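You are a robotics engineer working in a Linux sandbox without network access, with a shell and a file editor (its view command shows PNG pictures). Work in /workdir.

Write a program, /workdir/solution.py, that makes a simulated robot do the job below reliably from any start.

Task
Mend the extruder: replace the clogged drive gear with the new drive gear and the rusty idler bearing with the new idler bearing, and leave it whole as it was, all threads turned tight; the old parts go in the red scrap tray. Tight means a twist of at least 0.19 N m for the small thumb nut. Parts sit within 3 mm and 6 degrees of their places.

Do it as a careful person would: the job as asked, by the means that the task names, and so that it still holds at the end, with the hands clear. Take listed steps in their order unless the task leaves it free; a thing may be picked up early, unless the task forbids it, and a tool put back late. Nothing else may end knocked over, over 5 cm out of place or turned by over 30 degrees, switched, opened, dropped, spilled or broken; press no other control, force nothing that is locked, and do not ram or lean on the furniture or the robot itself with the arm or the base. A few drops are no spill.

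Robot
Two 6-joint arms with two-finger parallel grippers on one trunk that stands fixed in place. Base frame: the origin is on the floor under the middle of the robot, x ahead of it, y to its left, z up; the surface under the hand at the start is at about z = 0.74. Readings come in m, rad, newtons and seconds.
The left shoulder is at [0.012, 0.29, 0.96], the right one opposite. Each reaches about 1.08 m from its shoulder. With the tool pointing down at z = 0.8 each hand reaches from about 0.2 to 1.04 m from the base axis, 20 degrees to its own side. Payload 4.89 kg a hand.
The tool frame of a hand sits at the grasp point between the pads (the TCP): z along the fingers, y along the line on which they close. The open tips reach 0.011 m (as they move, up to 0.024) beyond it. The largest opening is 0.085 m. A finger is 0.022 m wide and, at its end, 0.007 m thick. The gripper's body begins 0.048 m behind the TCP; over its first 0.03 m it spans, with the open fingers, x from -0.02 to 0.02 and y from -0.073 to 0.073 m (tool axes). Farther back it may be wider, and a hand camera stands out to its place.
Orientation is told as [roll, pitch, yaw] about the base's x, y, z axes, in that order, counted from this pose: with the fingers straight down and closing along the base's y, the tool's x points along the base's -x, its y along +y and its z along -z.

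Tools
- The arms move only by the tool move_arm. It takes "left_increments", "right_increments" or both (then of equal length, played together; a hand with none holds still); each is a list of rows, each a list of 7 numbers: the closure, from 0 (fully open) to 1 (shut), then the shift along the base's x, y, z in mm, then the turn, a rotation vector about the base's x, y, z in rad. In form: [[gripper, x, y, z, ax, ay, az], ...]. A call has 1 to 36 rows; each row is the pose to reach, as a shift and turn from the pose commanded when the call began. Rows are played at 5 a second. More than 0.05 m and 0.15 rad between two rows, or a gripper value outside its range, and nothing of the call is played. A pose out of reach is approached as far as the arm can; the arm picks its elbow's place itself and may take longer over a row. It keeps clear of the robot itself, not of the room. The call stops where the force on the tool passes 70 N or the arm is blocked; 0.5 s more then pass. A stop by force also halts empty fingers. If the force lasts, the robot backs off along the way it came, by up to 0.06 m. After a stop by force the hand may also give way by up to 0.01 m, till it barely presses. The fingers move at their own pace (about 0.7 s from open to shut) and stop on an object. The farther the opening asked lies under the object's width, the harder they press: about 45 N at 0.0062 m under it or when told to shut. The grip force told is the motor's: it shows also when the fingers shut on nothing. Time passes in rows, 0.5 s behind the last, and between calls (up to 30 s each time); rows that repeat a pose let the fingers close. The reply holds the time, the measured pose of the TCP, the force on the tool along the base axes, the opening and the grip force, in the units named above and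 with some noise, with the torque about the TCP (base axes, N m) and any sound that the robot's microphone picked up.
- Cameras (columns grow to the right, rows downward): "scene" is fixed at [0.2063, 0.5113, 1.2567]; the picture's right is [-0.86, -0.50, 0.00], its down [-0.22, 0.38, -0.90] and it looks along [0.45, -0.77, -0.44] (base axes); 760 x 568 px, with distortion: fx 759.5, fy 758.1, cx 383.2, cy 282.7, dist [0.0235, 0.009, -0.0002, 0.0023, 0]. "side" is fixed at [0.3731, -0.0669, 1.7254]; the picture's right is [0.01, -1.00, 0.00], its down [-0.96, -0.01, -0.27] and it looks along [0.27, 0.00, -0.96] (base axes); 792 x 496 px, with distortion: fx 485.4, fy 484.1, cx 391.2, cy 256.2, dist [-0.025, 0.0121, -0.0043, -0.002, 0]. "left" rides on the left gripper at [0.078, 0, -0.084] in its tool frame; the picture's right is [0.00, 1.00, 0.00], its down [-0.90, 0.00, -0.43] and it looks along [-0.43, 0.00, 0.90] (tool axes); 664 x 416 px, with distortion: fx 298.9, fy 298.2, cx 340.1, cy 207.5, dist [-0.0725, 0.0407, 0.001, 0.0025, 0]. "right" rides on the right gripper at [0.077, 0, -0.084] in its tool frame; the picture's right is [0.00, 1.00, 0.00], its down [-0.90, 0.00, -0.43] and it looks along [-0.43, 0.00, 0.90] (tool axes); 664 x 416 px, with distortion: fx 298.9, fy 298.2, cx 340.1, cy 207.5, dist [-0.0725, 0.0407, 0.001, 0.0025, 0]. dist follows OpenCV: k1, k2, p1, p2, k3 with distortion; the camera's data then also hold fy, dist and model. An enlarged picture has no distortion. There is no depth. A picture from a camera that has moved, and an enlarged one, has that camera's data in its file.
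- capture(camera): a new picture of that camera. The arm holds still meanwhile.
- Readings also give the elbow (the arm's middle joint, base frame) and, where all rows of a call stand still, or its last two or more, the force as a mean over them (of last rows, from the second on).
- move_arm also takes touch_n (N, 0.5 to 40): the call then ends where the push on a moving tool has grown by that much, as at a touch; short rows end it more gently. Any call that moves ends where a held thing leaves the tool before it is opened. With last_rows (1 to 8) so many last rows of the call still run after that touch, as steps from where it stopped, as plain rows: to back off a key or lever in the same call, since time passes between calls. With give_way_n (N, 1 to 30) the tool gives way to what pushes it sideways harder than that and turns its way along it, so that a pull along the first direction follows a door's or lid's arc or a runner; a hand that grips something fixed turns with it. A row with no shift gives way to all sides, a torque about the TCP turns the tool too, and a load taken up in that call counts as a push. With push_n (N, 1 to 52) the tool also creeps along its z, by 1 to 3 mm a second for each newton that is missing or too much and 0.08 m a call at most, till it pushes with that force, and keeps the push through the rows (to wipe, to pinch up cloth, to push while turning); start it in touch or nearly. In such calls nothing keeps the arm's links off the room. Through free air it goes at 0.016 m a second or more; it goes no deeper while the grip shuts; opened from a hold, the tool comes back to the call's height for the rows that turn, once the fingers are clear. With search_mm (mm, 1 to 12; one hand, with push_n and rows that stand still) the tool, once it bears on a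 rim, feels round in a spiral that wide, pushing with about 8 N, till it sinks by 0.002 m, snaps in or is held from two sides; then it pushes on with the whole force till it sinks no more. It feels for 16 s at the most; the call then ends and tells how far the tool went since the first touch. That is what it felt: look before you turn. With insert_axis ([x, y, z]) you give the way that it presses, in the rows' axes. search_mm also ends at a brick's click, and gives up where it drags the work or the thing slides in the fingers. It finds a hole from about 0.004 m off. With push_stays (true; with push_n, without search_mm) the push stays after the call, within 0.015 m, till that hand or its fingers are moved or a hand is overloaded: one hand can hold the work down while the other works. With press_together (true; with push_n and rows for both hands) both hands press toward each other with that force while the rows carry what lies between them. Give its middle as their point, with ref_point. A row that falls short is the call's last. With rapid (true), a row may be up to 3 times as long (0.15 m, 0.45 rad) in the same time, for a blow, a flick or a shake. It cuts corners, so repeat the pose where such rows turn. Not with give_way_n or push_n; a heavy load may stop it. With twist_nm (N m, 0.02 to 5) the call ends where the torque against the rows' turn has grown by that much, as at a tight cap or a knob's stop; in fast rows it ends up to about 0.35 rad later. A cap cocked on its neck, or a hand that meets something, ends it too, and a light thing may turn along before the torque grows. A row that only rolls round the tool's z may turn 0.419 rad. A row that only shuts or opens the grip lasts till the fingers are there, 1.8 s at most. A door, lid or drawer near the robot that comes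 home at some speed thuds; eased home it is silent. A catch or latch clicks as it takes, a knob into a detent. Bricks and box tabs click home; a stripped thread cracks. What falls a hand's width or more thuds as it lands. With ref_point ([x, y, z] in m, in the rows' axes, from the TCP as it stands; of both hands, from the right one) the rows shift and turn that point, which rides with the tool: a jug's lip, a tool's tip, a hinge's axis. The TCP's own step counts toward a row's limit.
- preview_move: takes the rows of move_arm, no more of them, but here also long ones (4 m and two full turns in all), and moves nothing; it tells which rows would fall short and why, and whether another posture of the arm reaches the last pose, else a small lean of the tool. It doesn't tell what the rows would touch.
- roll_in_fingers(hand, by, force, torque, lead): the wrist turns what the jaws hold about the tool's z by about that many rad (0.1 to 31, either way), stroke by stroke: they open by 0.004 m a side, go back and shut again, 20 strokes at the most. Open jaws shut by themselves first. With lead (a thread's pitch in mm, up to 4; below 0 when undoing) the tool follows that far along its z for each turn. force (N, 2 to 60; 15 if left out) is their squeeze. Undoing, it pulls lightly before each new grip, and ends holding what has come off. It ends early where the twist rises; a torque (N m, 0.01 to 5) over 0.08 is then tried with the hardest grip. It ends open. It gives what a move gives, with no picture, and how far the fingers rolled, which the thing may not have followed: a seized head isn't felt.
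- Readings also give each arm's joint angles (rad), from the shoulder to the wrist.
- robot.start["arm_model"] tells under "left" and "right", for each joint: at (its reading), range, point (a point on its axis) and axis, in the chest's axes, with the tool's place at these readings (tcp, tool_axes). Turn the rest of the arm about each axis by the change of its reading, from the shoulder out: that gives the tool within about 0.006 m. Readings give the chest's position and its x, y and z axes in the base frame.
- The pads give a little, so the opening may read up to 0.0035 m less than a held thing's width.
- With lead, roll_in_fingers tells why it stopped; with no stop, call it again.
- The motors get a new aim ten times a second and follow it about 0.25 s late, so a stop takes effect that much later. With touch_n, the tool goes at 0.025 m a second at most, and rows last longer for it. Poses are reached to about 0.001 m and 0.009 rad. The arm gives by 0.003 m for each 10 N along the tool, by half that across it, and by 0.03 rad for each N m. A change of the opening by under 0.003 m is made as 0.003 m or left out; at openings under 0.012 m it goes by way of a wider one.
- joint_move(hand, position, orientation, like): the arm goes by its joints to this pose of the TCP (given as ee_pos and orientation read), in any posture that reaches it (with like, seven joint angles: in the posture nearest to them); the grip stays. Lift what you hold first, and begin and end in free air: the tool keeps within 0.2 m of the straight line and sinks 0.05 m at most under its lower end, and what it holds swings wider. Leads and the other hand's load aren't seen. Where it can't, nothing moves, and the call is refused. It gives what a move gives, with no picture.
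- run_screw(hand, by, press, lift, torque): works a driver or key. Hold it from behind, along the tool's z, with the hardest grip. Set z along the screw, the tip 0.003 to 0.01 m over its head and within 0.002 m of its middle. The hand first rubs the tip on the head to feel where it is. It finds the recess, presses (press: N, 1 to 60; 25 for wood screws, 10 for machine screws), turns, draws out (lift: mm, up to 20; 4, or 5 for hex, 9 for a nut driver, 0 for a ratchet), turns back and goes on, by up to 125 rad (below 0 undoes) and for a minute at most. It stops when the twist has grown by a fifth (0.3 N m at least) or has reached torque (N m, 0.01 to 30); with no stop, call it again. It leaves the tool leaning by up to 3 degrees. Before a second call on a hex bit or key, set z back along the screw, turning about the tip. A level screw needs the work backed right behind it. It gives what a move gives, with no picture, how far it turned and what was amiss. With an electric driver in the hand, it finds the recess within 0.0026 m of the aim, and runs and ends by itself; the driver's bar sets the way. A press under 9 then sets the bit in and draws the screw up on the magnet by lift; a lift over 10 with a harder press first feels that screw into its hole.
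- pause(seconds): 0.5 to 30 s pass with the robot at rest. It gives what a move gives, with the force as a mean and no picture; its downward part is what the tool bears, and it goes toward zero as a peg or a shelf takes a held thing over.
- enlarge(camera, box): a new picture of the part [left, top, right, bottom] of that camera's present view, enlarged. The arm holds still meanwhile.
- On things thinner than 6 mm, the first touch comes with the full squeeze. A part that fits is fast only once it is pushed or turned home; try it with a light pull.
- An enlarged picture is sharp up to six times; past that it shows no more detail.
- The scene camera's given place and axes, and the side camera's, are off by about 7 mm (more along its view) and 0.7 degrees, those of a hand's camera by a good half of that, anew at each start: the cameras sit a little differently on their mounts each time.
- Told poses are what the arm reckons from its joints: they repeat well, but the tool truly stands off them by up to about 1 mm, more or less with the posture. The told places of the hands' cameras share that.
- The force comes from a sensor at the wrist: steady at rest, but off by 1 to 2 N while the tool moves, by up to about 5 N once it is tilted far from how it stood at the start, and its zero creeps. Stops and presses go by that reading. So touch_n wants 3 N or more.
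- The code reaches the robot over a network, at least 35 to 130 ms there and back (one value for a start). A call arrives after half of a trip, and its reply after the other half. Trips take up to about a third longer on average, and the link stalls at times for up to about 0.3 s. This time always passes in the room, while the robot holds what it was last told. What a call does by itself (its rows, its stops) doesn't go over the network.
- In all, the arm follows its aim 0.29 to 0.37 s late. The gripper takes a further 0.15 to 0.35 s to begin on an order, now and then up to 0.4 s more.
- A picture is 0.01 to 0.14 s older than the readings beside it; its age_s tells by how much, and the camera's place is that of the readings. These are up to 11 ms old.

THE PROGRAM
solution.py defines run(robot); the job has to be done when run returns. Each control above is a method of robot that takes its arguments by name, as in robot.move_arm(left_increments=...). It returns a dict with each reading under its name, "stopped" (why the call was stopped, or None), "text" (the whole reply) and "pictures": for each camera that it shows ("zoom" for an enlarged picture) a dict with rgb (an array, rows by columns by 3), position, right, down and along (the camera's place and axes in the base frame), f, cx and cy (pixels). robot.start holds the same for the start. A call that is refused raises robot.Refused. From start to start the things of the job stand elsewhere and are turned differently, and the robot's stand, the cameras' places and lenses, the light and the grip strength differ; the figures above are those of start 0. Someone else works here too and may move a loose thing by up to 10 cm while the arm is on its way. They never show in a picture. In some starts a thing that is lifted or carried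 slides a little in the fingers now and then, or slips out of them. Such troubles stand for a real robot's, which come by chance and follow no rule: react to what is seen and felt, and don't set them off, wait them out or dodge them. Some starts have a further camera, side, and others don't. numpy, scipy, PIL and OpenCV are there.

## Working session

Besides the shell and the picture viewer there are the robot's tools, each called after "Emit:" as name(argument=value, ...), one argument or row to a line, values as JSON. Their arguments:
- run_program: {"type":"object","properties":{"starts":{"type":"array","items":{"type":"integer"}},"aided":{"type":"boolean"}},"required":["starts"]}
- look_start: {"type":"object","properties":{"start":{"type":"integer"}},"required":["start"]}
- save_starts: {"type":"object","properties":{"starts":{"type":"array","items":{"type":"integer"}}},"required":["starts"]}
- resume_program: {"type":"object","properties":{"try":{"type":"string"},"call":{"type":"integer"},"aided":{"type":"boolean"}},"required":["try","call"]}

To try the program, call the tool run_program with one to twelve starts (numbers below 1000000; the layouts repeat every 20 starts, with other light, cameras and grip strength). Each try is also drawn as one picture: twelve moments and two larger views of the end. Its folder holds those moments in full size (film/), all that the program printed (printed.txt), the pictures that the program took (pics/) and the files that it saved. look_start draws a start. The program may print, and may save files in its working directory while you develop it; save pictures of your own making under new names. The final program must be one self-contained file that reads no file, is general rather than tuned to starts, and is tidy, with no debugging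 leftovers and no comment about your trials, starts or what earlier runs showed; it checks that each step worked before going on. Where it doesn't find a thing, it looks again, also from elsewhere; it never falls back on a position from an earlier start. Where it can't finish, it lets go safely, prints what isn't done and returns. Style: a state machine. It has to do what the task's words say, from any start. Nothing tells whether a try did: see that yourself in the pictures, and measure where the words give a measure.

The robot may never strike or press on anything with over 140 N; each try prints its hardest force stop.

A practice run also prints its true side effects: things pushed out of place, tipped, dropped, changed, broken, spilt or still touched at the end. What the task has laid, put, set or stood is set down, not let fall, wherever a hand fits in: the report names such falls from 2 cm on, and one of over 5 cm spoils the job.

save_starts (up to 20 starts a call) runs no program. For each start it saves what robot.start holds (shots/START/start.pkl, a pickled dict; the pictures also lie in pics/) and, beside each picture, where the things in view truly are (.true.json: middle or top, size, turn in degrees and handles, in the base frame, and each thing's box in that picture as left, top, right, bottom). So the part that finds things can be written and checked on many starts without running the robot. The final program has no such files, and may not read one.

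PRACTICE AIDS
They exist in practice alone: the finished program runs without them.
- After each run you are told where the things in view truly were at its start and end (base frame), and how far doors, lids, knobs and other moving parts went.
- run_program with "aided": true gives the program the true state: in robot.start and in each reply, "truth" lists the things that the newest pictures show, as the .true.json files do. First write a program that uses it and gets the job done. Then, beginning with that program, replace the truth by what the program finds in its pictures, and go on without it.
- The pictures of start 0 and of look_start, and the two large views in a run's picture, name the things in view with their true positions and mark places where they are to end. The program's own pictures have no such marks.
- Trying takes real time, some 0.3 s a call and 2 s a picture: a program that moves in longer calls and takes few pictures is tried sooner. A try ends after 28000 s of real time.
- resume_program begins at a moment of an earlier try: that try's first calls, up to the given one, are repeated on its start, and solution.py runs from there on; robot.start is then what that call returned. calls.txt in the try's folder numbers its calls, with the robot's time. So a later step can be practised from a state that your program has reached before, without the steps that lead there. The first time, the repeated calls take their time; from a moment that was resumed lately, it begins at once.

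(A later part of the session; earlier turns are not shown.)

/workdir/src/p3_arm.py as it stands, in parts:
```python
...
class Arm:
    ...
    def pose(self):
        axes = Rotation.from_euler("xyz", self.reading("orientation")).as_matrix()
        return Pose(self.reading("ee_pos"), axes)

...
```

Emit:
run_program(
  starts=[101,107,108,109,110,111,112,113,114,115,116,117],
  aided=true,
)

```text
start 101: the program ran to its end; ended at 801 s after 383 calls; force stops 0; side effects: none; picture: runs/022_start101/film.png
truly, at the start (base frame, m): extruder body middle [0.543, -0.109, 0.787], turned -40.0 degrees; new drive gear middle [0.597, 0.295, 0.751], turned 151.0 degrees; new idler bearing middle [0.568, 0.045, 0.745], turned -31.0 degrees; extruder cover middle [0.543, -0.109, 0.807], turned -40.0 degrees; small thumb nut middle [0.515, -0.085, 0.826], turned -40.0 degrees; small thumb nut middle [0.572, -0.132, 0.826], turned -40.0 degrees; clogged drive gear middle [0.535, -0.102, 0.801], turned -40.0 degrees; rusty idler bearing middle [0.552, -0.116, 0.801], turned -40.0 degrees; red scrap tray top [0.643, -0.321, 0.744], turned -93.0 degrees; scrap tray middle [0.643, -0.321, 0.752], turned -93.0 degrees; extruder spares tray middle [0.612, 0.215, 0.744], turned -102.0 degrees; leaflet middle [0.837, -0.024, 0.873], turned -93.0 degrees
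truly, at the end (base frame, m): extruder body middle [0.541, -0.109, 0.787], turned -39.0 degrees; new drive gear middle [0.533, -0.103, 0.801], turned -47.0 degrees; new idler bearing middle [0.55, -0.117, 0.801], turned -71.0 degrees; extruder cover middle [0.541, -0.11, 0.807], turned -39.0 degrees; small thumb nut middle [0.512, -0.086, 0.826], turned 47.0 degrees; small thumb nut middle [0.57, -0.133, 0.826], turned 54.0 degrees; clogged drive gear middle [0.643, -0.299, 0.751], turned 5.0 degrees; rusty idler bearing middle [0.641, -0.343, 0.749], turned -4.0 degrees; red scrap tray top [0.643, -0.321, 0.744], turned -93.0 degrees; scrap tray middle [0.643, -0.321, 0.752], turned -93.0 degrees; extruder spares tray middle [0.612, 0.215, 0.744], turned -102.0 degrees
446.9 trouble at 'fit the new gear': the new gear was not where it had been
469.1 trouble at 'fit the new gear': the new gear slipped out of the left hand
real 1123 cpu 24 pics 65

start 107: the program ran to its end; ended at 727 s after 337 calls; force stops 0; side effects: none; picture: runs/022_start107/film.png
truly, at the start (base frame, m): extruder body middle [0.628, -0.01, 0.787], turned -51.0 degrees; new drive gear middle [0.658, 0.135, 0.747], turned -49.0 degrees; new idler bearing middle [0.48, 0.215, 0.745], turned 1.0 degrees; extruder cover middle [0.628, -0.01, 0.807], turned -51.0 degrees; small thumb nut middle [0.604, 0.019, 0.826], turned -51.0 degrees; small thumb nut middle [0.651, -0.039, 0.826], turned -51.0 degrees; clogged drive gear middle [0.621, -0.001, 0.801], turned -51.0 degrees; rusty idler bearing middle [0.635, -0.018, 0.801], turned -51.0 degrees; red scrap tray top [0.677, -0.211, 0.744], turned -90.0 degrees; scrap tray middle [0.677, -0.211, 0.752],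 turned -90.0 degrees; extruder spares tray middle [0.658, 0.298, 0.744], turned -92.0 degrees; leaflet middle [0.881, 0.058, 0.873], turned -93.0 degrees
truly, at the end (base frame, m): extruder body middle [0.624, -0.009, 0.787], turned -50.0 degrees; new drive gear middle [0.617, -0.001, 0.801], turned -101.0 degrees; new idler bearing middle [0.631, -0.018, 0.801], turned -48.0 degrees; extruder cover middle [0.624, -0.009, 0.807], turned -50.0 degrees; small thumb nut middle [0.6, 0.019, 0.826], turned 31.0 degrees; small thumb nut middle [0.648, -0.038, 0.826], turned 36.0 degrees; clogged drive gear middle [0.678, -0.188, 0.751], turned -1.0 degrees; rusty idler bearing middle [0.678, -0.233, 0.749], turned -7.0 degrees; red scrap tray top [0.677, -0.211, 0.744], turned -90.0 degrees; extruder spares tray middle [0.658, 0.298, 0.744], turned -92.0 degrees
real 1061 cpu 21 pics 57

start 108: the program ran to its end; ended at 754 s after 351 calls; force stops 0; side effects: none; picture: runs/022_start108/film.png
truly, at the start (base frame, m): extruder body middle [0.562, 0.012, 0.787], turned -120.0 degrees; new drive gear middle [0.723, 0.006, 0.747], turned 169.0 degrees; new idler bearing middle [0.622, -0.1, 0.745], turned -160.0 degrees; extruder cover middle [0.562, 0.012, 0.807], turned -120.0 degrees; small thumb nut middle [0.581, 0.044, 0.826], turned -120.0 degrees; small thumb nut middle [0.544, -0.02, 0.826], turned -120.0 degrees; clogged drive gear middle [0.568, 0.022, 0.801], turned -120.0 degrees; rusty idler bearing middle [0.557, 0.003, 0.801], turned -120.0 degrees; red scrap tray top [0.652, -0.274, 0.744], turned -89.0 degrees; scrap tray middle [0.652, -0.274, 0.752], turned -89.0 degrees; extruder spares tray middle [0.677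, 0.266, 0.744], turned -109.0 degrees
truly, at the end (base frame, m): extruder body middle [0.56, 0.014, 0.787], turned -120.0 degrees; new drive gear middle [0.566, 0.024, 0.801], turned -129.0 degrees; new idler bearing middle [0.555, 0.005, 0.801], turned -100.0 degrees; extruder cover middle [0.56, 0.014, 0.807], turned -120.0 degrees; small thumb nut middle [0.579, 0.046, 0.826], turned -41.0 degrees; small thumb nut middle [0.542, -0.018, 0.826], turned -38.0 degrees; clogged drive gear middle [0.652, -0.252, 0.751], turned 179.0 degrees; rusty idler bearing middle [0.652, -0.297, 0.749], turned 179.0 degrees; red scrap tray top [0.652, -0.274, 0.744], turned -89.0 degrees; scrap tray middle [0.652, -0.274, 0.752], turned -89.0 degrees; extruder spares tray middle [0.677, 0.266, 0.744], turned -109.0 degrees
real 1070 cpu 23 pics 58

start 109: the program ran to its end; ended at 791 s after 364 calls; force stops 0; side effects: none; picture: runs/022_start109/film.png
truly, at the start (base frame, m): extruder body middle [0.634, 0.015, 0.787], turned -140.0 degrees; new drive gear middle [0.626, 0.23, 0.751], turned -22.0 degrees; new idler bearing middle [0.463, 0.048, 0.745], turned -83.0 degrees; extruder cover middle [0.634, 0.015, 0.807], turned -140.0 degrees; small thumb nut middle [0.662, 0.039, 0.826], turned -140.0 degrees; small thumb nut middle [0.606, -0.009, 0.826], turned -140.0 degrees; clogged drive gear middle [0.642, 0.022, 0.801], turned -140.0 degrees; rusty idler bearing middle [0.625, 0.008, 0.801], turned -140.0 degrees; red scrap tray top [0.66, -0.27, 0.744], turned -99.0 degrees; extruder spares tray middle [0.688, 0.247, 0.744], turned -77.0 degrees; scrap tray middle [0.66, -0.27, 0.752], turned -99.0 degrees; leaflet middle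 [0.931, 0.0, 0.873], turned -97.0 degrees
truly, at the end (base frame, m): extruder body middle [0.633, 0.015, 0.787], turned -140.0 degrees; new drive gear middle [0.641, 0.022, 0.801], turned 18.0 degrees; new idler bearing middle [0.625, 0.008, 0.801], turned -42.0 degrees; extruder cover middle [0.633, 0.015, 0.807], turned -140.0 degrees; small thumb nut middle [0.661, 0.039, 0.826], turned -60.0 degrees; small thumb nut middle [0.604, -0.008, 0.826], turned -11.0 degrees; clogged drive gear middle [0.663, -0.248, 0.751], turned 180.0 degrees; rusty idler bearing middle [0.656, -0.292, 0.749], turned 180.0 degrees; red scrap tray top [0.66, -0.27, 0.744], turned -99.0 degrees; scrap tray middle [0.66, -0.27, 0.752], turned -99.0 degrees; extruder spares tray middle [0.688, 0.247, 0.744], turned -77.0 degrees
492.5 trouble at 'fit the new bearing': the new bearing is not in its seat
543.2 trouble at 'tighten the first thumb nut': the first thumb nut was not where it had been
real 1097 cpu 22 pics 63

start 110: the program ran to its end; ended at 575 s after 272 calls; force stops 0; side effects: none; picture: runs/022_start110/film.png
truly, at the start (base frame, m): extruder body middle [0.602, -0.018, 0.787], turned -106.0 degrees; new drive gear middle [0.491, -0.138, 0.747], turned 64.0 degrees; new idler bearing middle [0.508, -0.024, 0.745], turned -97.0 degrees; extruder cover middle [0.602, -0.018, 0.807], turned -106.0 degrees; small thumb nut middle [0.612, 0.018, 0.826], turned -106.0 degrees; small thumb nut middle [0.591, -0.053, 0.826], turned -106.0 degrees; clogged drive gear middle [0.605, -0.007, 0.801], turned -106.0 degrees; rusty idler bearing middle [0.599, -0.028, 0.801], turned -106.0 degrees; red scrap tray top [0.58, -0.292, 0.744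], turned -108.0 degrees; extruder spares tray middle [0.593, 0.207, 0.744], turned -99.0 degrees; scrap tray middle [0.58, -0.292, 0.752], turned -108.0 degrees; leaflet middle [0.824, -0.085, 0.873], turned -84.0 degrees
truly, at the end (base frame, m): 
483.4 trouble at 'put the cover on': the cover was not where it had been
503.8 trouble at 'put the cover on': the cover was not where it had been
520.8 trouble at 'put the cover on': the cover was not where it had been
538.0 trouble at 'put the cover on': the cover was not where it had been
554.9 trouble at 'put the cover on': the cover was not where it had been
572.1 trouble at 'put the cover on': the cover was not where it had been
575.4 NOT DONE: put the cover on
575.4 NOT DONE: tighten the first thumb nut
575.4 NOT DONE: tighten the second thumb nut
575.4 NOT DONE: inspect the work
real 759 cpu 32 pics 57

start 111: the program ran to its end; ended at 751 s after 356 calls; force stops 0; side effects: none; picture: runs/022_start111/film.png
truly, at the start (base frame, m): extruder body middle [0.599, 0.08, 0.787], turned -98.0 degrees; new drive gear middle [0.73, -0.064, 0.747], turned -64.0 degrees; new idler bearing middle [0.489, 0.118, 0.745], turned -50.0 degrees; extruder cover middle [0.599, 0.08, 0.807], turned -98.0 degrees; small thumb nut middle [0.604, 0.117, 0.826], turned -98.0 degrees; small thumb nut middle [0.594, 0.044, 0.826], turned -98.0 degrees; clogged drive gear middle [0.601, 0.091, 0.801], turned -98.0 degrees; rusty idler bearing middle [0.598, 0.07, 0.801], turned -98.0 degrees; red scrap tray top [0.677, -0.222, 0.744], turned -89.0 degrees; scrap tray middle [0.677, -0.222, 0.752], turned -89.0 degrees; extruder spares tray middle [0.695, 0.321, 0.744], turned -103.0 degrees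; leaflet middle [0.943, 0.035, 0.873], turned -93.0 degrees
truly, at the end (base frame, m): extruder body middle [0.602, 0.079, 0.787], turned -97.0 degrees; new drive gear middle [0.604, 0.089, 0.801], turned 98.0 degrees; new idler bearing middle [0.601, 0.068, 0.801], turned 33.0 degrees; extruder cover middle [0.602, 0.079, 0.807], turned -97.0 degrees; small thumb nut middle [0.607, 0.115, 0.826], turned -24.0 degrees; small thumb nut middle [0.598, 0.042, 0.826], turned -18.0 degrees; clogged drive gear middle [0.677, -0.201, 0.751], turned 179.0 degrees; rusty idler bearing middle [0.678, -0.244, 0.749], turned 173.0 degrees; red scrap tray top [0.677, -0.222, 0.744], turned -89.0 degrees; extruder spares tray middle [0.695, 0.321, 0.744], turned -103.0 degrees; scrap tray middle [0.677, -0.222, 0.752], turned -89.0 degrees
399.8 trouble at 'fit the new gear': the new gear slipped out of the right hand
real 1095 cpu 23 pics 61

start 112: the program ran to its end; ended at 791 s after 355 calls; force stops 0; side effects: none; picture: runs/022_start112/film.png
truly, at the start (base frame, m): extruder body middle [0.66, -0.059, 0.787], turned -74.0 degrees; new drive gear middle [0.71, 0.05, 0.747], turned 77.0 degrees; new idler bearing middle [0.651, 0.364, 0.749], turned -167.0 degrees; extruder cover middle [0.66, -0.059, 0.807], turned -74.0 degrees; small thumb nut middle [0.65, -0.023, 0.826], turned -74.0 degrees; small thumb nut middle [0.67, -0.094, 0.826], turned -74.0 degrees; clogged drive gear middle [0.657, -0.048, 0.801], turned -74.0 degrees; rusty idler bearing middle [0.663, -0.069, 0.801], turned -74.0 degrees; red scrap tray top [0.712, -0.269, 0.744], turned -90.0 degrees; scrap tray middle [0.712, -0.269, 0.752], turned -90.0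 degrees; extruder spares tray middle [0.65, 0.275, 0.744], turned -110.0 degrees; leaflet middle [0.928, 0.009, 0.873], turned -99.0 degrees
truly, at the end (base frame, m): extruder body middle [0.662, -0.059, 0.787], turned -73.0 degrees; new drive gear middle [0.659, -0.049, 0.801], turned 7.0 degrees; new idler bearing middle [0.666, -0.07, 0.801], turned 136.0 degrees; extruder cover middle [0.662, -0.059, 0.807], turned -72.0 degrees; small thumb nut middle [0.651, -0.024, 0.826], turned 11.0 degrees; small thumb nut middle [0.674, -0.095, 0.826], turned 19.0 degrees; clogged drive gear middle [0.712, -0.247, 0.751], turned 0.0 degrees; rusty idler bearing middle [0.713, -0.291, 0.749], turned 0.0 degrees; red scrap tray top [0.712, -0.269, 0.744], turned -90.0 degrees; extruder spares tray middle [0.652, 0.276, 0.744], turned -109.0 degrees; scrap tray middle [0.712, -0.269, 0.752], turned -90.0 degrees
real 1115 cpu 23 pics 64

start 113: the program ran to its end; ended at 736 s after 344 calls; force stops 0; side effects: none; picture: runs/022_start113/film.png
truly, at the start (base frame, m): extruder body middle [0.649, -0.019, 0.787], turned -62.0 degrees; new drive gear middle [0.588, 0.256, 0.751], turned -149.0 degrees; new idler bearing middle [0.729, 0.113, 0.745], turned -176.0 degrees; extruder cover middle [0.649, -0.019, 0.807], turned -62.0 degrees; small thumb nut middle [0.631, 0.014, 0.826], turned -62.0 degrees; small thumb nut middle [0.666, -0.052, 0.826], turned -62.0 degrees; clogged drive gear middle [0.643, -0.009, 0.801], turned -62.0 degrees; rusty idler bearing middle [0.654, -0.029, 0.801], turned -62.0 degrees; red scrap tray top [0.675, -0.216, 0.744], turned -112.0 degrees; scrap tray middle [0.675, -0.216, 0.752], turned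 -112.0 degrees; extruder spares tray middle [0.644, 0.273, 0.744], turned -95.0 degrees; leaflet middle [0.913, 0.015, 0.873], turned -93.0 degrees
truly, at the end (base frame, m): extruder body middle [0.649, -0.02, 0.787], turned -62.0 degrees; new drive gear middle [0.643, -0.01, 0.801], turned 151.0 degrees; new idler bearing middle [0.654, -0.03, 0.801], turned 122.0 degrees; extruder cover middle [0.649, -0.019, 0.807], turned -62.0 degrees; small thumb nut middle [0.631, 0.013, 0.826], turned 22.0 degrees; small thumb nut middle [0.666, -0.052, 0.826], turned 25.0 degrees; clogged drive gear middle [0.683, -0.197, 0.751], turned 0.0 degrees; rusty idler bearing middle [0.667, -0.237, 0.749], turned -1.0 degrees; red scrap tray top [0.675, -0.216, 0.744], turned -112.0 degrees; extruder spares tray middle [0.644, 0.273, 0.744], turned -95.0 degrees
real 1056 cpu 19 pics 57

start 114: the program ran to its end; ended at 599 s after 289 calls; force stops 0; side effects: none; picture: runs/022_start114/film.png
truly, at the start (base frame, m): extruder body middle [0.575, 0.081, 0.787], turned -105.0 degrees; new drive gear middle [0.455, 0.263, 0.747], turned 68.0 degrees; new idler bearing middle [0.7, 0.036, 0.745], turned 116.0 degrees; extruder cover middle [0.575, 0.081, 0.807], turned -105.0 degrees; small thumb nut middle [0.585, 0.117, 0.826], turned -105.0 degrees; small thumb nut middle [0.566, 0.046, 0.826], turned -105.0 degrees; clogged drive gear middle [0.578, 0.092, 0.801], turned -105.0 degrees; rusty idler bearing middle [0.573, 0.071, 0.801], turned -105.0 degrees; red scrap tray top [0.606, -0.137, 0.744], turned -112.0 degrees; scrap tray middle [0.606, -0.137, 0.752], turned -112.0 degrees; extruder spares tray middle [0.636, 0.304,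 0.744], turned -92.0 degrees; leaflet middle [0.888, 0.088, 0.873], turned -92.0 degrees
truly, at the end (base frame, m): extruder body middle [0.576, 0.08, 0.787], turned -97.0 degrees; new drive gear middle [0.577, 0.091, 0.801], turned 143.0 degrees; new idler bearing middle [0.575, 0.069, 0.801], turned -176.0 degrees; extruder cover middle [0.394, -0.124, 0.753], turned -180.0 degrees; small thumb nut middle [0.439, 0.086, 0.746], turned -20.0 degrees; small thumb nut middle [0.427, -0.004, 0.746], turned -20.0 degrees; clogged drive gear middle [0.615, -0.116, 0.751], turned 179.0 degrees; rusty idler bearing middle [0.599, -0.157, 0.749], turned 180.0 degrees; red scrap tray top [0.607, -0.137, 0.744], turned -112.0 degrees; extruder spares tray middle [0.636, 0.304, 0.744], turned -92.0 degrees
543.4 trouble at 'put the cover on': the cover does not go down onto the deck
550.2 trouble at 'put the cover on': the extruder was not where it had been
558.7 trouble at 'put the cover on': the extruder was not where it had been
567.2 trouble at 'put the cover on': the extruder was not where it had been
577.7 trouble at 'put the cover on': the cover does not go down onto the deck
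584.6 trouble at 'put the cover on': the extruder was not where it had been
598.5 NOT DONE: put the cover on
598.5 NOT DONE: tighten the first thumb nut
598.5 NOT DONE: tighten the second thumb nut
598.5 NOT DONE: inspect the work
real 835 cpu 23 pics 58

start 115: the program ran to its end; ended at 725 s after 354 calls; force stops 0; side effects: ex cover on the floor; picture: runs/022_start115/film.png
truly, at the start (base frame, m): extruder body middle [0.605, -0.113, 0.787], turned -98.0 degrees; new drive gear middle [0.754, 0.057, 0.747], turned 49.0 degrees; new idler bearing middle [0.497, 0.014, 0.745], turned 57.0 degrees; extruder cover middle [0.605, -0.113, 0.807], turned -98.0 degrees; small thumb nut middle [0.61, -0.077, 0.826], turned -98.0 degrees; small thumb nut middle [0.6, -0.15, 0.826], turned -98.0 degrees; clogged drive gear middle [0.607, -0.102, 0.801], turned -98.0 degrees; rusty idler bearing middle [0.604, -0.124, 0.801], turned -98.0 degrees; red scrap tray top [0.746, -0.274, 0.744], turned -84.0 degrees; extruder spares tray middle [0.725, 0.19, 0.744], turned -90.0 degrees; scrap tray middle [0.746, -0.274, 0.752], turned -84.0 degrees; leaflet middle [0.962, -0.055, 0.873], turned -79.0 degrees
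truly, at the end (base frame, m): extruder body middle [0.602, -0.114, 0.787], turned -94.0 degrees; new drive gear middle [0.602, -0.103, 0.801], turned -151.0 degrees; new idler bearing middle [0.601, -0.125, 0.801], turned 143.0 degrees; extruder cover middle [0.289, -0.08, 0.012], turned 62.0 degrees; small thumb nut middle [0.44, -0.11, 0.746], turned 0.0 degrees; small thumb nut middle [0.455, -0.2, 0.746], turned 7.0 degrees; clogged drive gear middle [0.744, -0.253, 0.751], turned 180.0 degrees; rusty idler bearing middle [0.748, -0.297, 0.749], turned 179.0 degrees; red scrap tray top [0.746, -0.274, 0.744], turned -84.0 degrees
256.4 trouble at 'take the cover off': the cover does not come off
504.3 trouble at 'put the cover on': the cover was not where it had been
548.1 trouble at 'put the cover on': cannot find the cover
591.8 trouble at 'put the cover on': cannot find the cover
637.0 trouble at 'put the cover on': cannot find the cover
678.4 trouble at 'put the cover on': cannot find the cover
721.5 trouble at 'put the cover on': cannot find the cover
724.6 NOT DONE: put the cover on
724.6 NOT DONE: tighten the first thumb nut
724.6 NOT DONE: tighten the second thumb nut
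724.6 NOT DONE: inspect the work
real 928 cpu 60 pics 77

start 116: the program ran to its end; ended at 650 s after 341 calls; force stops 0; side effects: none; picture: runs/022_start116/film.png
truly, at the start (base frame, m): extruder body middle [0.747, -0.022, 0.787], turned -112.0 degrees; new drive gear middle [0.673, 0.325, 0.751], turned 39.0 degrees; new idler bearing middle [0.718, 0.294, 0.749], turned 130.0 degrees; extruder cover middle [0.747, -0.022, 0.807], turned -112.0 degrees; small thumb nut middle [0.761, 0.013, 0.826], turned -112.0 degrees; small thumb nut middle [0.733, -0.056, 0.826], turned -112.0 degrees; clogged drive gear middle [0.752, -0.011, 0.801], turned -112.0 degrees; rusty idler bearing middle [0.743, -0.032, 0.801], turned -112.0 degrees; red scrap tray top [0.728, -0.24, 0.744], turned -112.0 degrees; extruder spares tray middle [0.737, 0.249, 0.744], turned -82.0 degrees; scrap tray middle [0.728, -0.24, 0.752], turned -112.0 degrees; leaflet middle [0.959, 0.036, 0.873], turned -85.0 degrees
truly, at the end (base frame, m): extruder body middle [0.746, -0.022, 0.787], turned -112.0 degrees; new drive gear middle [0.661, 0.4, 0.749], turned -43.0 degrees; new idler bearing middle [0.718, 0.294, 0.749], turned 130.0 degrees; extruder cover middle [0.56, 0.025, 0.753], turned -111.0 degrees; small thumb nut middle [0.575, -0.185, 0.746], turned -16.0 degrees; small thumb nut middle [0.591, -0.095, 0.746], turned -13.0 degrees; clogged drive gear middle [0.736, -0.22, 0.751], turned -180.0 degrees; rusty idler bearing middle [0.72, -0.261, 0.749], turned 179.0 degrees; red scrap tray top [0.728, -0.24, 0.744], turned -112.0 degrees
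459.6 trouble at 'fit the new gear': the new gear slipped out of the left hand
499.6 trouble at 'fit the new gear': cannot find the new gear
536.8 trouble at 'fit the new gear': cannot find the new gear
574.2 trouble at 'fit the new gear': cannot find the new gear
611.1 trouble at 'fit the new gear': cannot find the new gear
648.0 trouble at 'fit the new gear': cannot find the new gear
650.2 NOT DONE: fit the new gear
650.2 NOT DONE: fit the new bearing
650.2 NOT DONE: put the cover on
650.2 NOT DONE: tighten the first thumb nut
650.2 NOT DONE: tighten the second thumb nut
650.2 NOT DONE: inspect the work
real 833 cpu 27 pics 95

start 117: the program ran to its end; ended at 702 s after 372 calls; force stops 0; side effects: ex cover on the floor; picture: runs/022_start117/film.png
truly, at the start (base frame, m): extruder body middle [0.583, -0.157, 0.787], turned -61.0 degrees; new drive gear middle [0.768, -0.19, 0.747], turned 74.0 degrees; new idler bearing middle [0.724, -0.025, 0.745], turned 142.0 degrees; extruder cover middle [0.583, -0.157, 0.807], turned -61.0 degrees; small thumb nut middle [0.565, -0.124, 0.826], turned -61.0 degrees; small thumb nut middle [0.601, -0.189, 0.826], turned -61.0 degrees; clogged drive gear middle [0.578, -0.147, 0.801], turned -61.0 degrees; rusty idler bearing middle [0.588, -0.166, 0.801], turned -61.0 degrees; red scrap tray top [0.702, -0.359, 0.744], turned -94.0 degrees; scrap tray middle [0.702, -0.359, 0.752], turned -94.0 degrees; extruder spares tray middle [0.693, 0.164, 0.744], turned -82.0 degrees
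truly, at the end (base frame, m): extruder body middle [0.583, -0.159, 0.787], turned -61.0 degrees; new drive gear middle [0.578, -0.149, 0.801], turned 12.0 degrees; new idler bearing middle [0.589, -0.169, 0.801], turned 81.0 degrees; extruder cover middle [0.289, -0.073, 0.012], turned 63.0 degrees; small thumb nut middle [0.5, -0.112, 0.753], turned 139.0 degrees; small thumb nut middle [0.439, -0.244, 0.746], turned 45.0 degrees; clogged drive gear middle [0.703, -0.337, 0.751], turned 2.0 degrees; rusty idler bearing middle [0.7, -0.381, 0.749], turned 0.0 degrees; red scrap tray top [0.702, -0.359, 0.744], turned -94.0 degrees; scrap tray middle [0.702, -0.359, 0.752], turned -94.0 degrees
233.4 trouble at 'take the second thumb nut off': the second thumb nut slipped out of the right hand
479.4 trouble at 'put the cover on': the cover was not where it had been
523.3 trouble at 'put the cover on': cannot find the cover
567.6 trouble at 'put the cover on': cannot find the cover
611.4 trouble at 'put the cover on': cannot find the cover
655.4 trouble at 'put the cover on': cannot find the cover
699.0 trouble at 'put the cover on': cannot find the cover
702.1 NOT DONE: put the cover on
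702.1 NOT DONE: tighten the first thumb nut
702.1 NOT DONE: tighten the second thumb nut
702.1 NOT DONE: inspect the work
real 945 cpu 67 pics 110
```

```bash
cd /workdir && cat > dev/lg.sh <<'E'
#!/bin/sh
# lg.sh RUN from-regex to-regex [width]
awk -v a="$2" -v b="$3" '$0~a{f=1} f{print} f&&$0~b&&!($0~a){exit}' /workdir/runs/$1*/log.txt | sed -e 's/stopped in row \([0-9]*\) ([a-z ]*): /STOP\1 /; s/the force on the tool changed by.*/touch/; s/; the commanded pose.*//; s/, /,/g; s/{.touch_n.: 4.0}//' | cut -c1-${4:-200}
E
chmod +x dev/lg.sh; dev/lg.sh 022_start115 "done: take the second" "done: take the cover"; dev/lg.sh 022_start117 "done: take the second" "done: take the cover" | tail -8; dev/lg.sh 022_start110 "done: take the second" "done: take the cover" | tail -5;  dev/lg.sh 022_start110 "done: fit the new bea" "503.8 trouble"
```

```text
## 241.1 done: take the second thumb nut off
[98] 245.2 r move<travel<hover 17  p [603.5,-113.7,895.1] e [0.3,0.5,0.2] o [0.0,-0.004,1.428] F [-1.2,0.4,-0.3] Tz 0.01 w 44.9 0.1  
[99] pic #17 enlarge [175,74,508,282]
    fit best<locate<measure_body BODY q 0.68 [602.63,-113.86,739.9] rpy [0.0,0.0,82.6]
    fit best<locate<measure_body BODY q 0.67 [602.64,-113.92,739.9] rpy [0.0,0.0,82.6]
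[100] 246.3 r move<take_cover_off 1  p [602.6,-113.8,853.2] e [-0.0,0.1,-0.4] o [0.0,-0.004,1.447] F [-0.8,-0.1,0.0] Tz 0.01 w 44.9 0.1  
[101] 248.6 r feel<close_on<take_cover_off 7  p [602.8,-113.6,833.9] e [0.2,0.3,0.3] o [0.0,-0.004,1.447] F [-1.3,-0.1,0.8] Tz 0.01 w 44.9 0.1  
[102] 250.6 r set_fingers<close_on<take_cover_off 1  p [603.1,-113.6,833.9] e [0.5,0.3,0.3] o [-0.002,-0.005,1.447] F [-0.2,-0.2,1.0] Tz -0.01 w 32.0 42.9  
[103] 251.8 r draw_off<take_cover_off 3  p [603.1,-113.6,833.9] e [0.5,0.3,0.3] o [-0.002,-0.005,1.447] F [0.6,-0.4,1.2] Tz -0.01 w 32.0 42.7  
[104] 253.1 r draw_off<take_cover_off 3  p [603.0,-114.1,834.4] e [0.4,-0.2,-0.4] o [-0.002,-0.005,1.447] F [2.1,0.6,-0.7] Tz -0.01 w 32.0 42.9  
[105] 254.3 r draw_off<take_cover_off 3  p [603.1,-114.0,836.3] e [0.5,-0.1,-0.5] o [0.0,-0.004,1.447] F [-0.1,-0.4,-0.5] Tz -0.01 w 32.0 42.8  
[106] 255.6 r draw_off<take_cover_off 3  p [603.3,-114.2,837.9] e [0.7,-0.3,-0.9] o [-0.002,-0.005,1.447] F [2.4,1.4,-1.4] Tz -0.02 w 32.0 43.2  
[107] 256.4 r move<draw_off<take_cover_off 1  p [603.2,-114.2,837.9] e [0.6,-0.3,0.0] o [-0.004,-0.005,1.447] F [2.3,1.6,-1.4] Tz -0.03 w 32.0 42.9  
## 256.4 trouble at 'take the cover off': the cover does not come off
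[108] 257.6 r set_fingers<recover 1  p [603.2,-114.2,838.0] e [0.0,0.0,0.1] o [-0.002,-0.005,1.447] F [0.1,0.2,-0.5] Tz 0.0 w 40.2 0.1  
[109] 259.1 r move<recover 4  p [602.4,-113.5,894.8] e [-0.8,0.7,-0.1] o [0.0,-0.002,1.447] F [-0.8,-0.2,-0.1] Tz 0.01 w 40.2 0.1  
[110] 260.3 r move<travel<hover 3  p [602.5,-113.5,894.7] e [-0.1,0.4,-0.2] o [0.0,-0.002,1.438] F [-0.5,-0.3,-0.6] Tz 0.0 w 44.1 0.0  
[111] pic #18 enlarge [175,75,508,283]
    fit best<locate<measure_body BODY q 0.65 [602.67,-113.82,739.9] rpy [0.0,0.0,82.6]
    fit best<locate<measure_body BODY q 0.65 [602.67,-113.91,739.9] rpy [0.0,0.0,82.6]
[112] 261.5 r move<take_cover_off 1  p [602.3,-113.4,853.9] e [-0.4,0.4,0.3] o [0.002,-0.002,1.438] F [-0.7,-0.1,0.8] Tz 0.01 w 44.1 0.1  
[113] 263.5 r feel<close_on<take_cover_off 7  p [602.5,-113.9,833.6] e [-0.2,-0.1,0.0] o [0.0,-0.002,1.438] F [-1.0,-0.3,0.1] Tz 0.03 w 44.1 0.0  
[114] 265.5 r set_fingers<close_on<take_cover_off 1  p [602.9,-114.0,833.8] e [0.2,-0.2,0.2] o [0.0,-0.002,1.438] F [0.2,-0.4,0.5] Tz -0.01 w 32.0 43.2  
[115] 266.8 r draw_off<take_cover_off 3  p [602.9,-114.0,833.8] e [0.2,-0.2,0.2] o [0.0,-0.002,1.438] F [1.0,-0.6,0.7] Tz 0.0 w 32.0 42.9  
[116] 268.0 r draw_off<take_cover_off 3  p [602.7,-113.8,834.6] e [0.0,0.0,-0.2] o [0.0,-0.002,1.438] F [-0.1,-0.5,-0.1] Tz 0.01 w 32.0 42.9  
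[117] 269.3 r draw_off<take_cover_off 3  p [603.0,-114.0,836.9] e [0.3,-0.2,0.1] o [0.0,-0.002,1.438] F [-0.3,-0.3,0.1] Tz 0.0 w 32.0 42.5  
[118] 270.5 r draw_off<take_cover_off 3  p [602.8,-114.0,838.7] e [0.1,-0.2,-0.1] o [0.0,-0.002,1.438] F [-0.3,-0.4,-0.0] Tz 0.0 w 32.0 42.8  
[119] 274.6 r feel<draw_off<take_cover_off 17  p [602.8,-114.2,879.9] e [0.1,-0.4,0.3] o [0.0,-0.002,1.438] F [-0.6,0.7,-0.1] Tz 0.0 w 32.0 43.1  
[120] 277.5 r move<travel<hover 11  p [334.4,-230.3,894.4] e [-0.6,-0.3,-0.5] o [0.0,-0.002,1.438] F [-1.4,-0.4,-0.2] Tz 0.0 w 32.0 42.5  
[121] pic #19 enlarge [168,133,518,352]
    fit measure_grip<set_down<park_part COVER q 0.83 [-0.46,0.04,-40.57] rpy [0.2,-0.4,-0.0]
[122] 278.9 r move<set_down<park_part 3  p [334.8,-229.6,797.4] e [-0.2,-0.3,0.9] o [0.002,0.01,1.447] F [-1.4,0.4,0.6] Tz 0.01 w 32.0 42.7  
[123] 281.6 r feel<set_down<park_part 11  p [335.3,-229.5,780.4] e [0.3,-0.2,4.9] o [0.002,0.009,1.447] F [-0.9,0.2,0.4] Tz 0.01 w 32.0 42.6 STOP11 touch
[124] 282.8 r set_fingers<let_go<set_down 1  p [335.3,-229.5,780.4] e [0.0,0.0,0.0] o [0.002,0.009,1.447] F [-1.0,0.1,0.2] Tz 0.02 w 41.0 0.1  heard: thud
[125] 283.6 r move<set_down<park_part 1  p [334.9,-229.4,810.1] e [-0.4,0.1,-0.3] o [0.002,0.009,1.447] F [-0.7,0.0,0.0] Tz 0.0 w 41.0 0.1  
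## 283.6 done: take the cover off
[103] 254.4 r move<travel<hover 10  p [349.5,-154.8,895.1] e [-0.5,0.2,-0.2] o [-0.005,-0.002,-1.06] F [-0.4,0.2,-0.5] Tz 0.02 w 31.9 48.7  
[104] pic #17 enlarge [175,146,523,364]
    fit measure_grip<set_down<park_part COVER q 0.78 [0.54,-0.78,-41.84] rpy [-0.2,0.4,179.9]
[105] 255.9 r move<set_down<park_part 3  p [350.2,-154.1,798.4] e [-0.5,0.3,0.3] o [-0.002,0.004,-1.06] F [0.2,0.5,0.0] Tz 0.03 w 31.9 48.5  
[106] 258.7 r feel<set_down<park_part 11  p [350.6,-154.0,781.3] e [-0.1,0.4,4.2] o [-0.002,0.004,-1.06] F [0.5,0.4,-0.1] Tz 0.04 w 31.9 48.8 STOP11 touch
[107] 260.0 r set_fingers<let_go<set_down 1  p [350.6,-154.0,781.3] e [0.0,0.0,0.0] o [-0.002,0.004,-1.06] F [0.2,0.1,0.0] Tz 0.03 w 40.0 0.0  heard: thud
[108] 260.8 r move<set_down<park_part 1  p [350.9,-154.2,811.5] e [0.3,-0.2,0.2] o [0.0,0.004,-1.06] F [-0.2,0.4,-1.0] Tz -0.02 w 40.0 0.2  
## 260.8 done: take the cover off
[110] 273.4 r move<set_down<park_part 3  p [394.5,39.6,796.3] e [-0.0,-0.0,-0.3] o [-0.002,0.001,1.292] F [0.8,0.5,0.6] Tz -0.01 w 32.0 51.1  
[111] 276.3 r feel<set_down<park_part 11  p [394.7,39.6,780.0] e [0.2,-0.0,4.4] o [-0.002,0.001,1.292] F [0.5,0.7,1.8] Tz 0.02 w 32.0 51.0 STOP11 touch
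[112] 277.5 r set_fingers<let_go<set_down 1  p [394.7,39.6,780.0] e [0.0,0.0,0.0] o [0.0,0.001,1.292] F [0.4,0.6,0.9] Tz 0.02 w 40.8 0.0  
[113] 278.4 r move<set_down<park_part 1  p [394.2,39.4,809.7] e [-0.5,-0.2,-0.3] o [-0.002,0.001,1.292] F [1.3,-0.1,-0.1] Tz -0.03 w 40.8 0.1  
## 278.4 done: take the cover off
## 475.0 done: fit the new bearing
[220] 478.0 r move<travel<rest 11  p [479.5,-460.2,1070.2] e [-0.5,-0.2,0.2] o [0.004,-0.004,0.0] F [0.5,0.8,-0.2] Tz -0.02 w 39.6 0.1  
[221] 481.3 l move<travel<hover 13  p [394.6,40.4,894.3] e [-0.7,0.3,-0.6] o [-0.007,-0.004,1.297] F [-0.1,-0.5,-0.5] Tz 0.0 w 52.0 0.0  
[222] pic #35 enlarge [204,85,463,247]
    fit best<locate<pick COVER q 0.87 [394.47,40.17,739.46] rpy [0.0,0.0,73.8]
    fit best<locate<pick COVER q 0.86 [394.48,40.2,739.43] rpy [0.0,0.0,73.8]
[223] 483.4 l move<pick<fetch 5  p [394.3,40.2,803.3] e [-0.2,0.0,-0.1] o [-0.005,0.004,1.29] F [0.4,0.6,-0.3] Tz 0.0 w 44.0 0.0  
[224] pic #36 enlarge [171,124,490,324]
    fit best<locate<pick COVER q 0.02 [396.44,37.99,740.36] rpy [0.0,0.0,81.6]
    fit best<locate<pick COVER q 0.02 [396.47,38.08,740.24] rpy [0.0,0.0,81.6]
## 483.4 trouble at 'put the cover on': the cover was not where it had been
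[225] 485.0 l set_fingers<recover 1  p [394.2,40.2,803.3] e [-0.1,0.0,0.0] o [-0.005,0.004,1.29] F [-0.1,0.8,-0.1] Tz 0.0 w 52.0 0.1  
[226] 486.8 l move<recover 5  p [393.9,40.2,894.6] e [-0.4,0.0,-0.3] o [-0.005,0.004,1.29] F [-0.3,1.0,-0.9] Tz -0.02 w 52.0 0.1  
[227] 489.8 l move<travel<rest 11  p [480.0,460.2,1070.1] e [0.0,0.2,0.1] o [0.0,-0.003,0.0] F [0.2,0.7,-0.2] Tz -0.03 w 52.0 0.1  
[228] 492.9 r move<travel<find 12  p [569.7,-39.8,1160.1] e [-0.3,0.2,0.1] o [0.0,-0.051,-0.002] F [1.3,1.3,0.4] Tz -0.01 w 85.3 0.1  
[229] pic #37 capture None
[230] 495.9 r move<travel<find 5  p [600.1,-40.0,1159.5] e [0.1,0.0,-0.5] o [-0.004,0.3,-0.002] F [0.2,0.5,0.8] Tz 0.04 w 85.3 0.1  
[231] pic #38 capture None
[232] pic #39 enlarge [352,0,463,69]
    fit best<locate<spot COVER q 0.79 [327.82,69.07,719.16] rpy [0.0,0.0,92.7]
    fit best<locate<spot COVER q 0.4 [335.02,65.9,734.56] rpy [0.0,0.0,92.7]
[233] 500.4 r move<travel<rest 10  p [480.1,-460.6,1070.1] e [0.1,-0.6,0.1] o [0.002,0.005,-0.001] F [1.3,0.8,0.4] Tz 0.01 w 85.3 0.1  
[234] 503.8 l move<travel<hover 13  p [327.8,68.9,895.0] e [-0.0,-0.2,0.1] o [0.002,-0.005,-1.524] F [0.3,-0.2,-0.4] Tz -0.02 w 52.0 0.1  
[235] pic #40 enlarge [204,84,462,246]
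    fit best<locate<pick COVER q 0.38 [329.15,75.27,739.01] rpy [0.0,0.0,92.4]
    fit best<locate<pick COVER q 0.39 [329.14,75.39,738.96] rpy [0.0,0.0,92.4]
## 503.8 trouble at 'put the cover on': the cover was not where it had been
```

View /workdir/runs/022_start115/film.png

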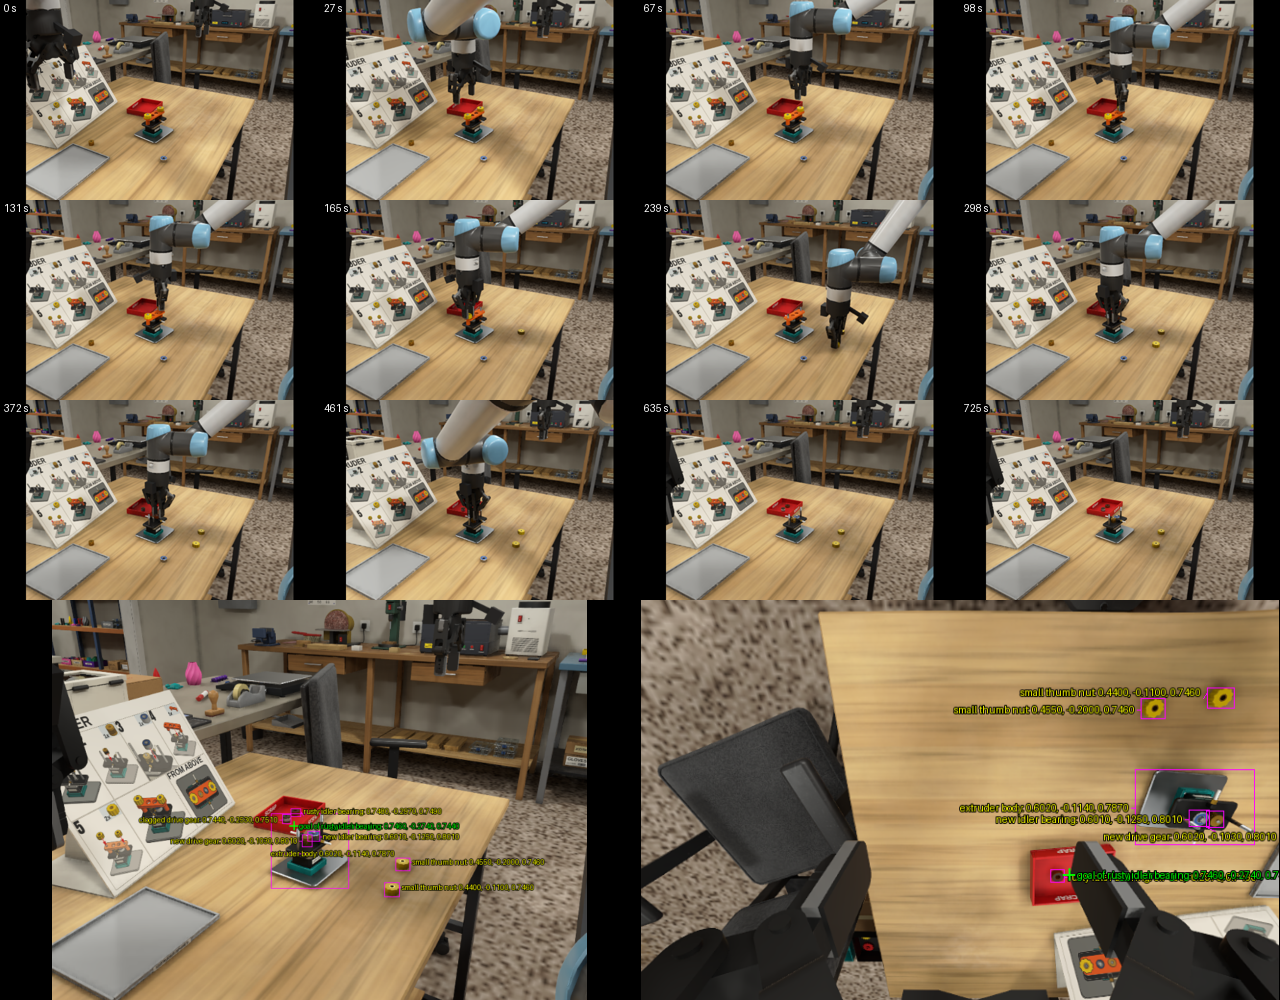

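```bash
cd /workdir && python3 dev/v2.py 3 620 022_start110:38,39,40 022_start110:0 022_start117:0 022_start116:0 022_start115:0 022_start114:0 022_start107:0
```

```text
(no output)
```

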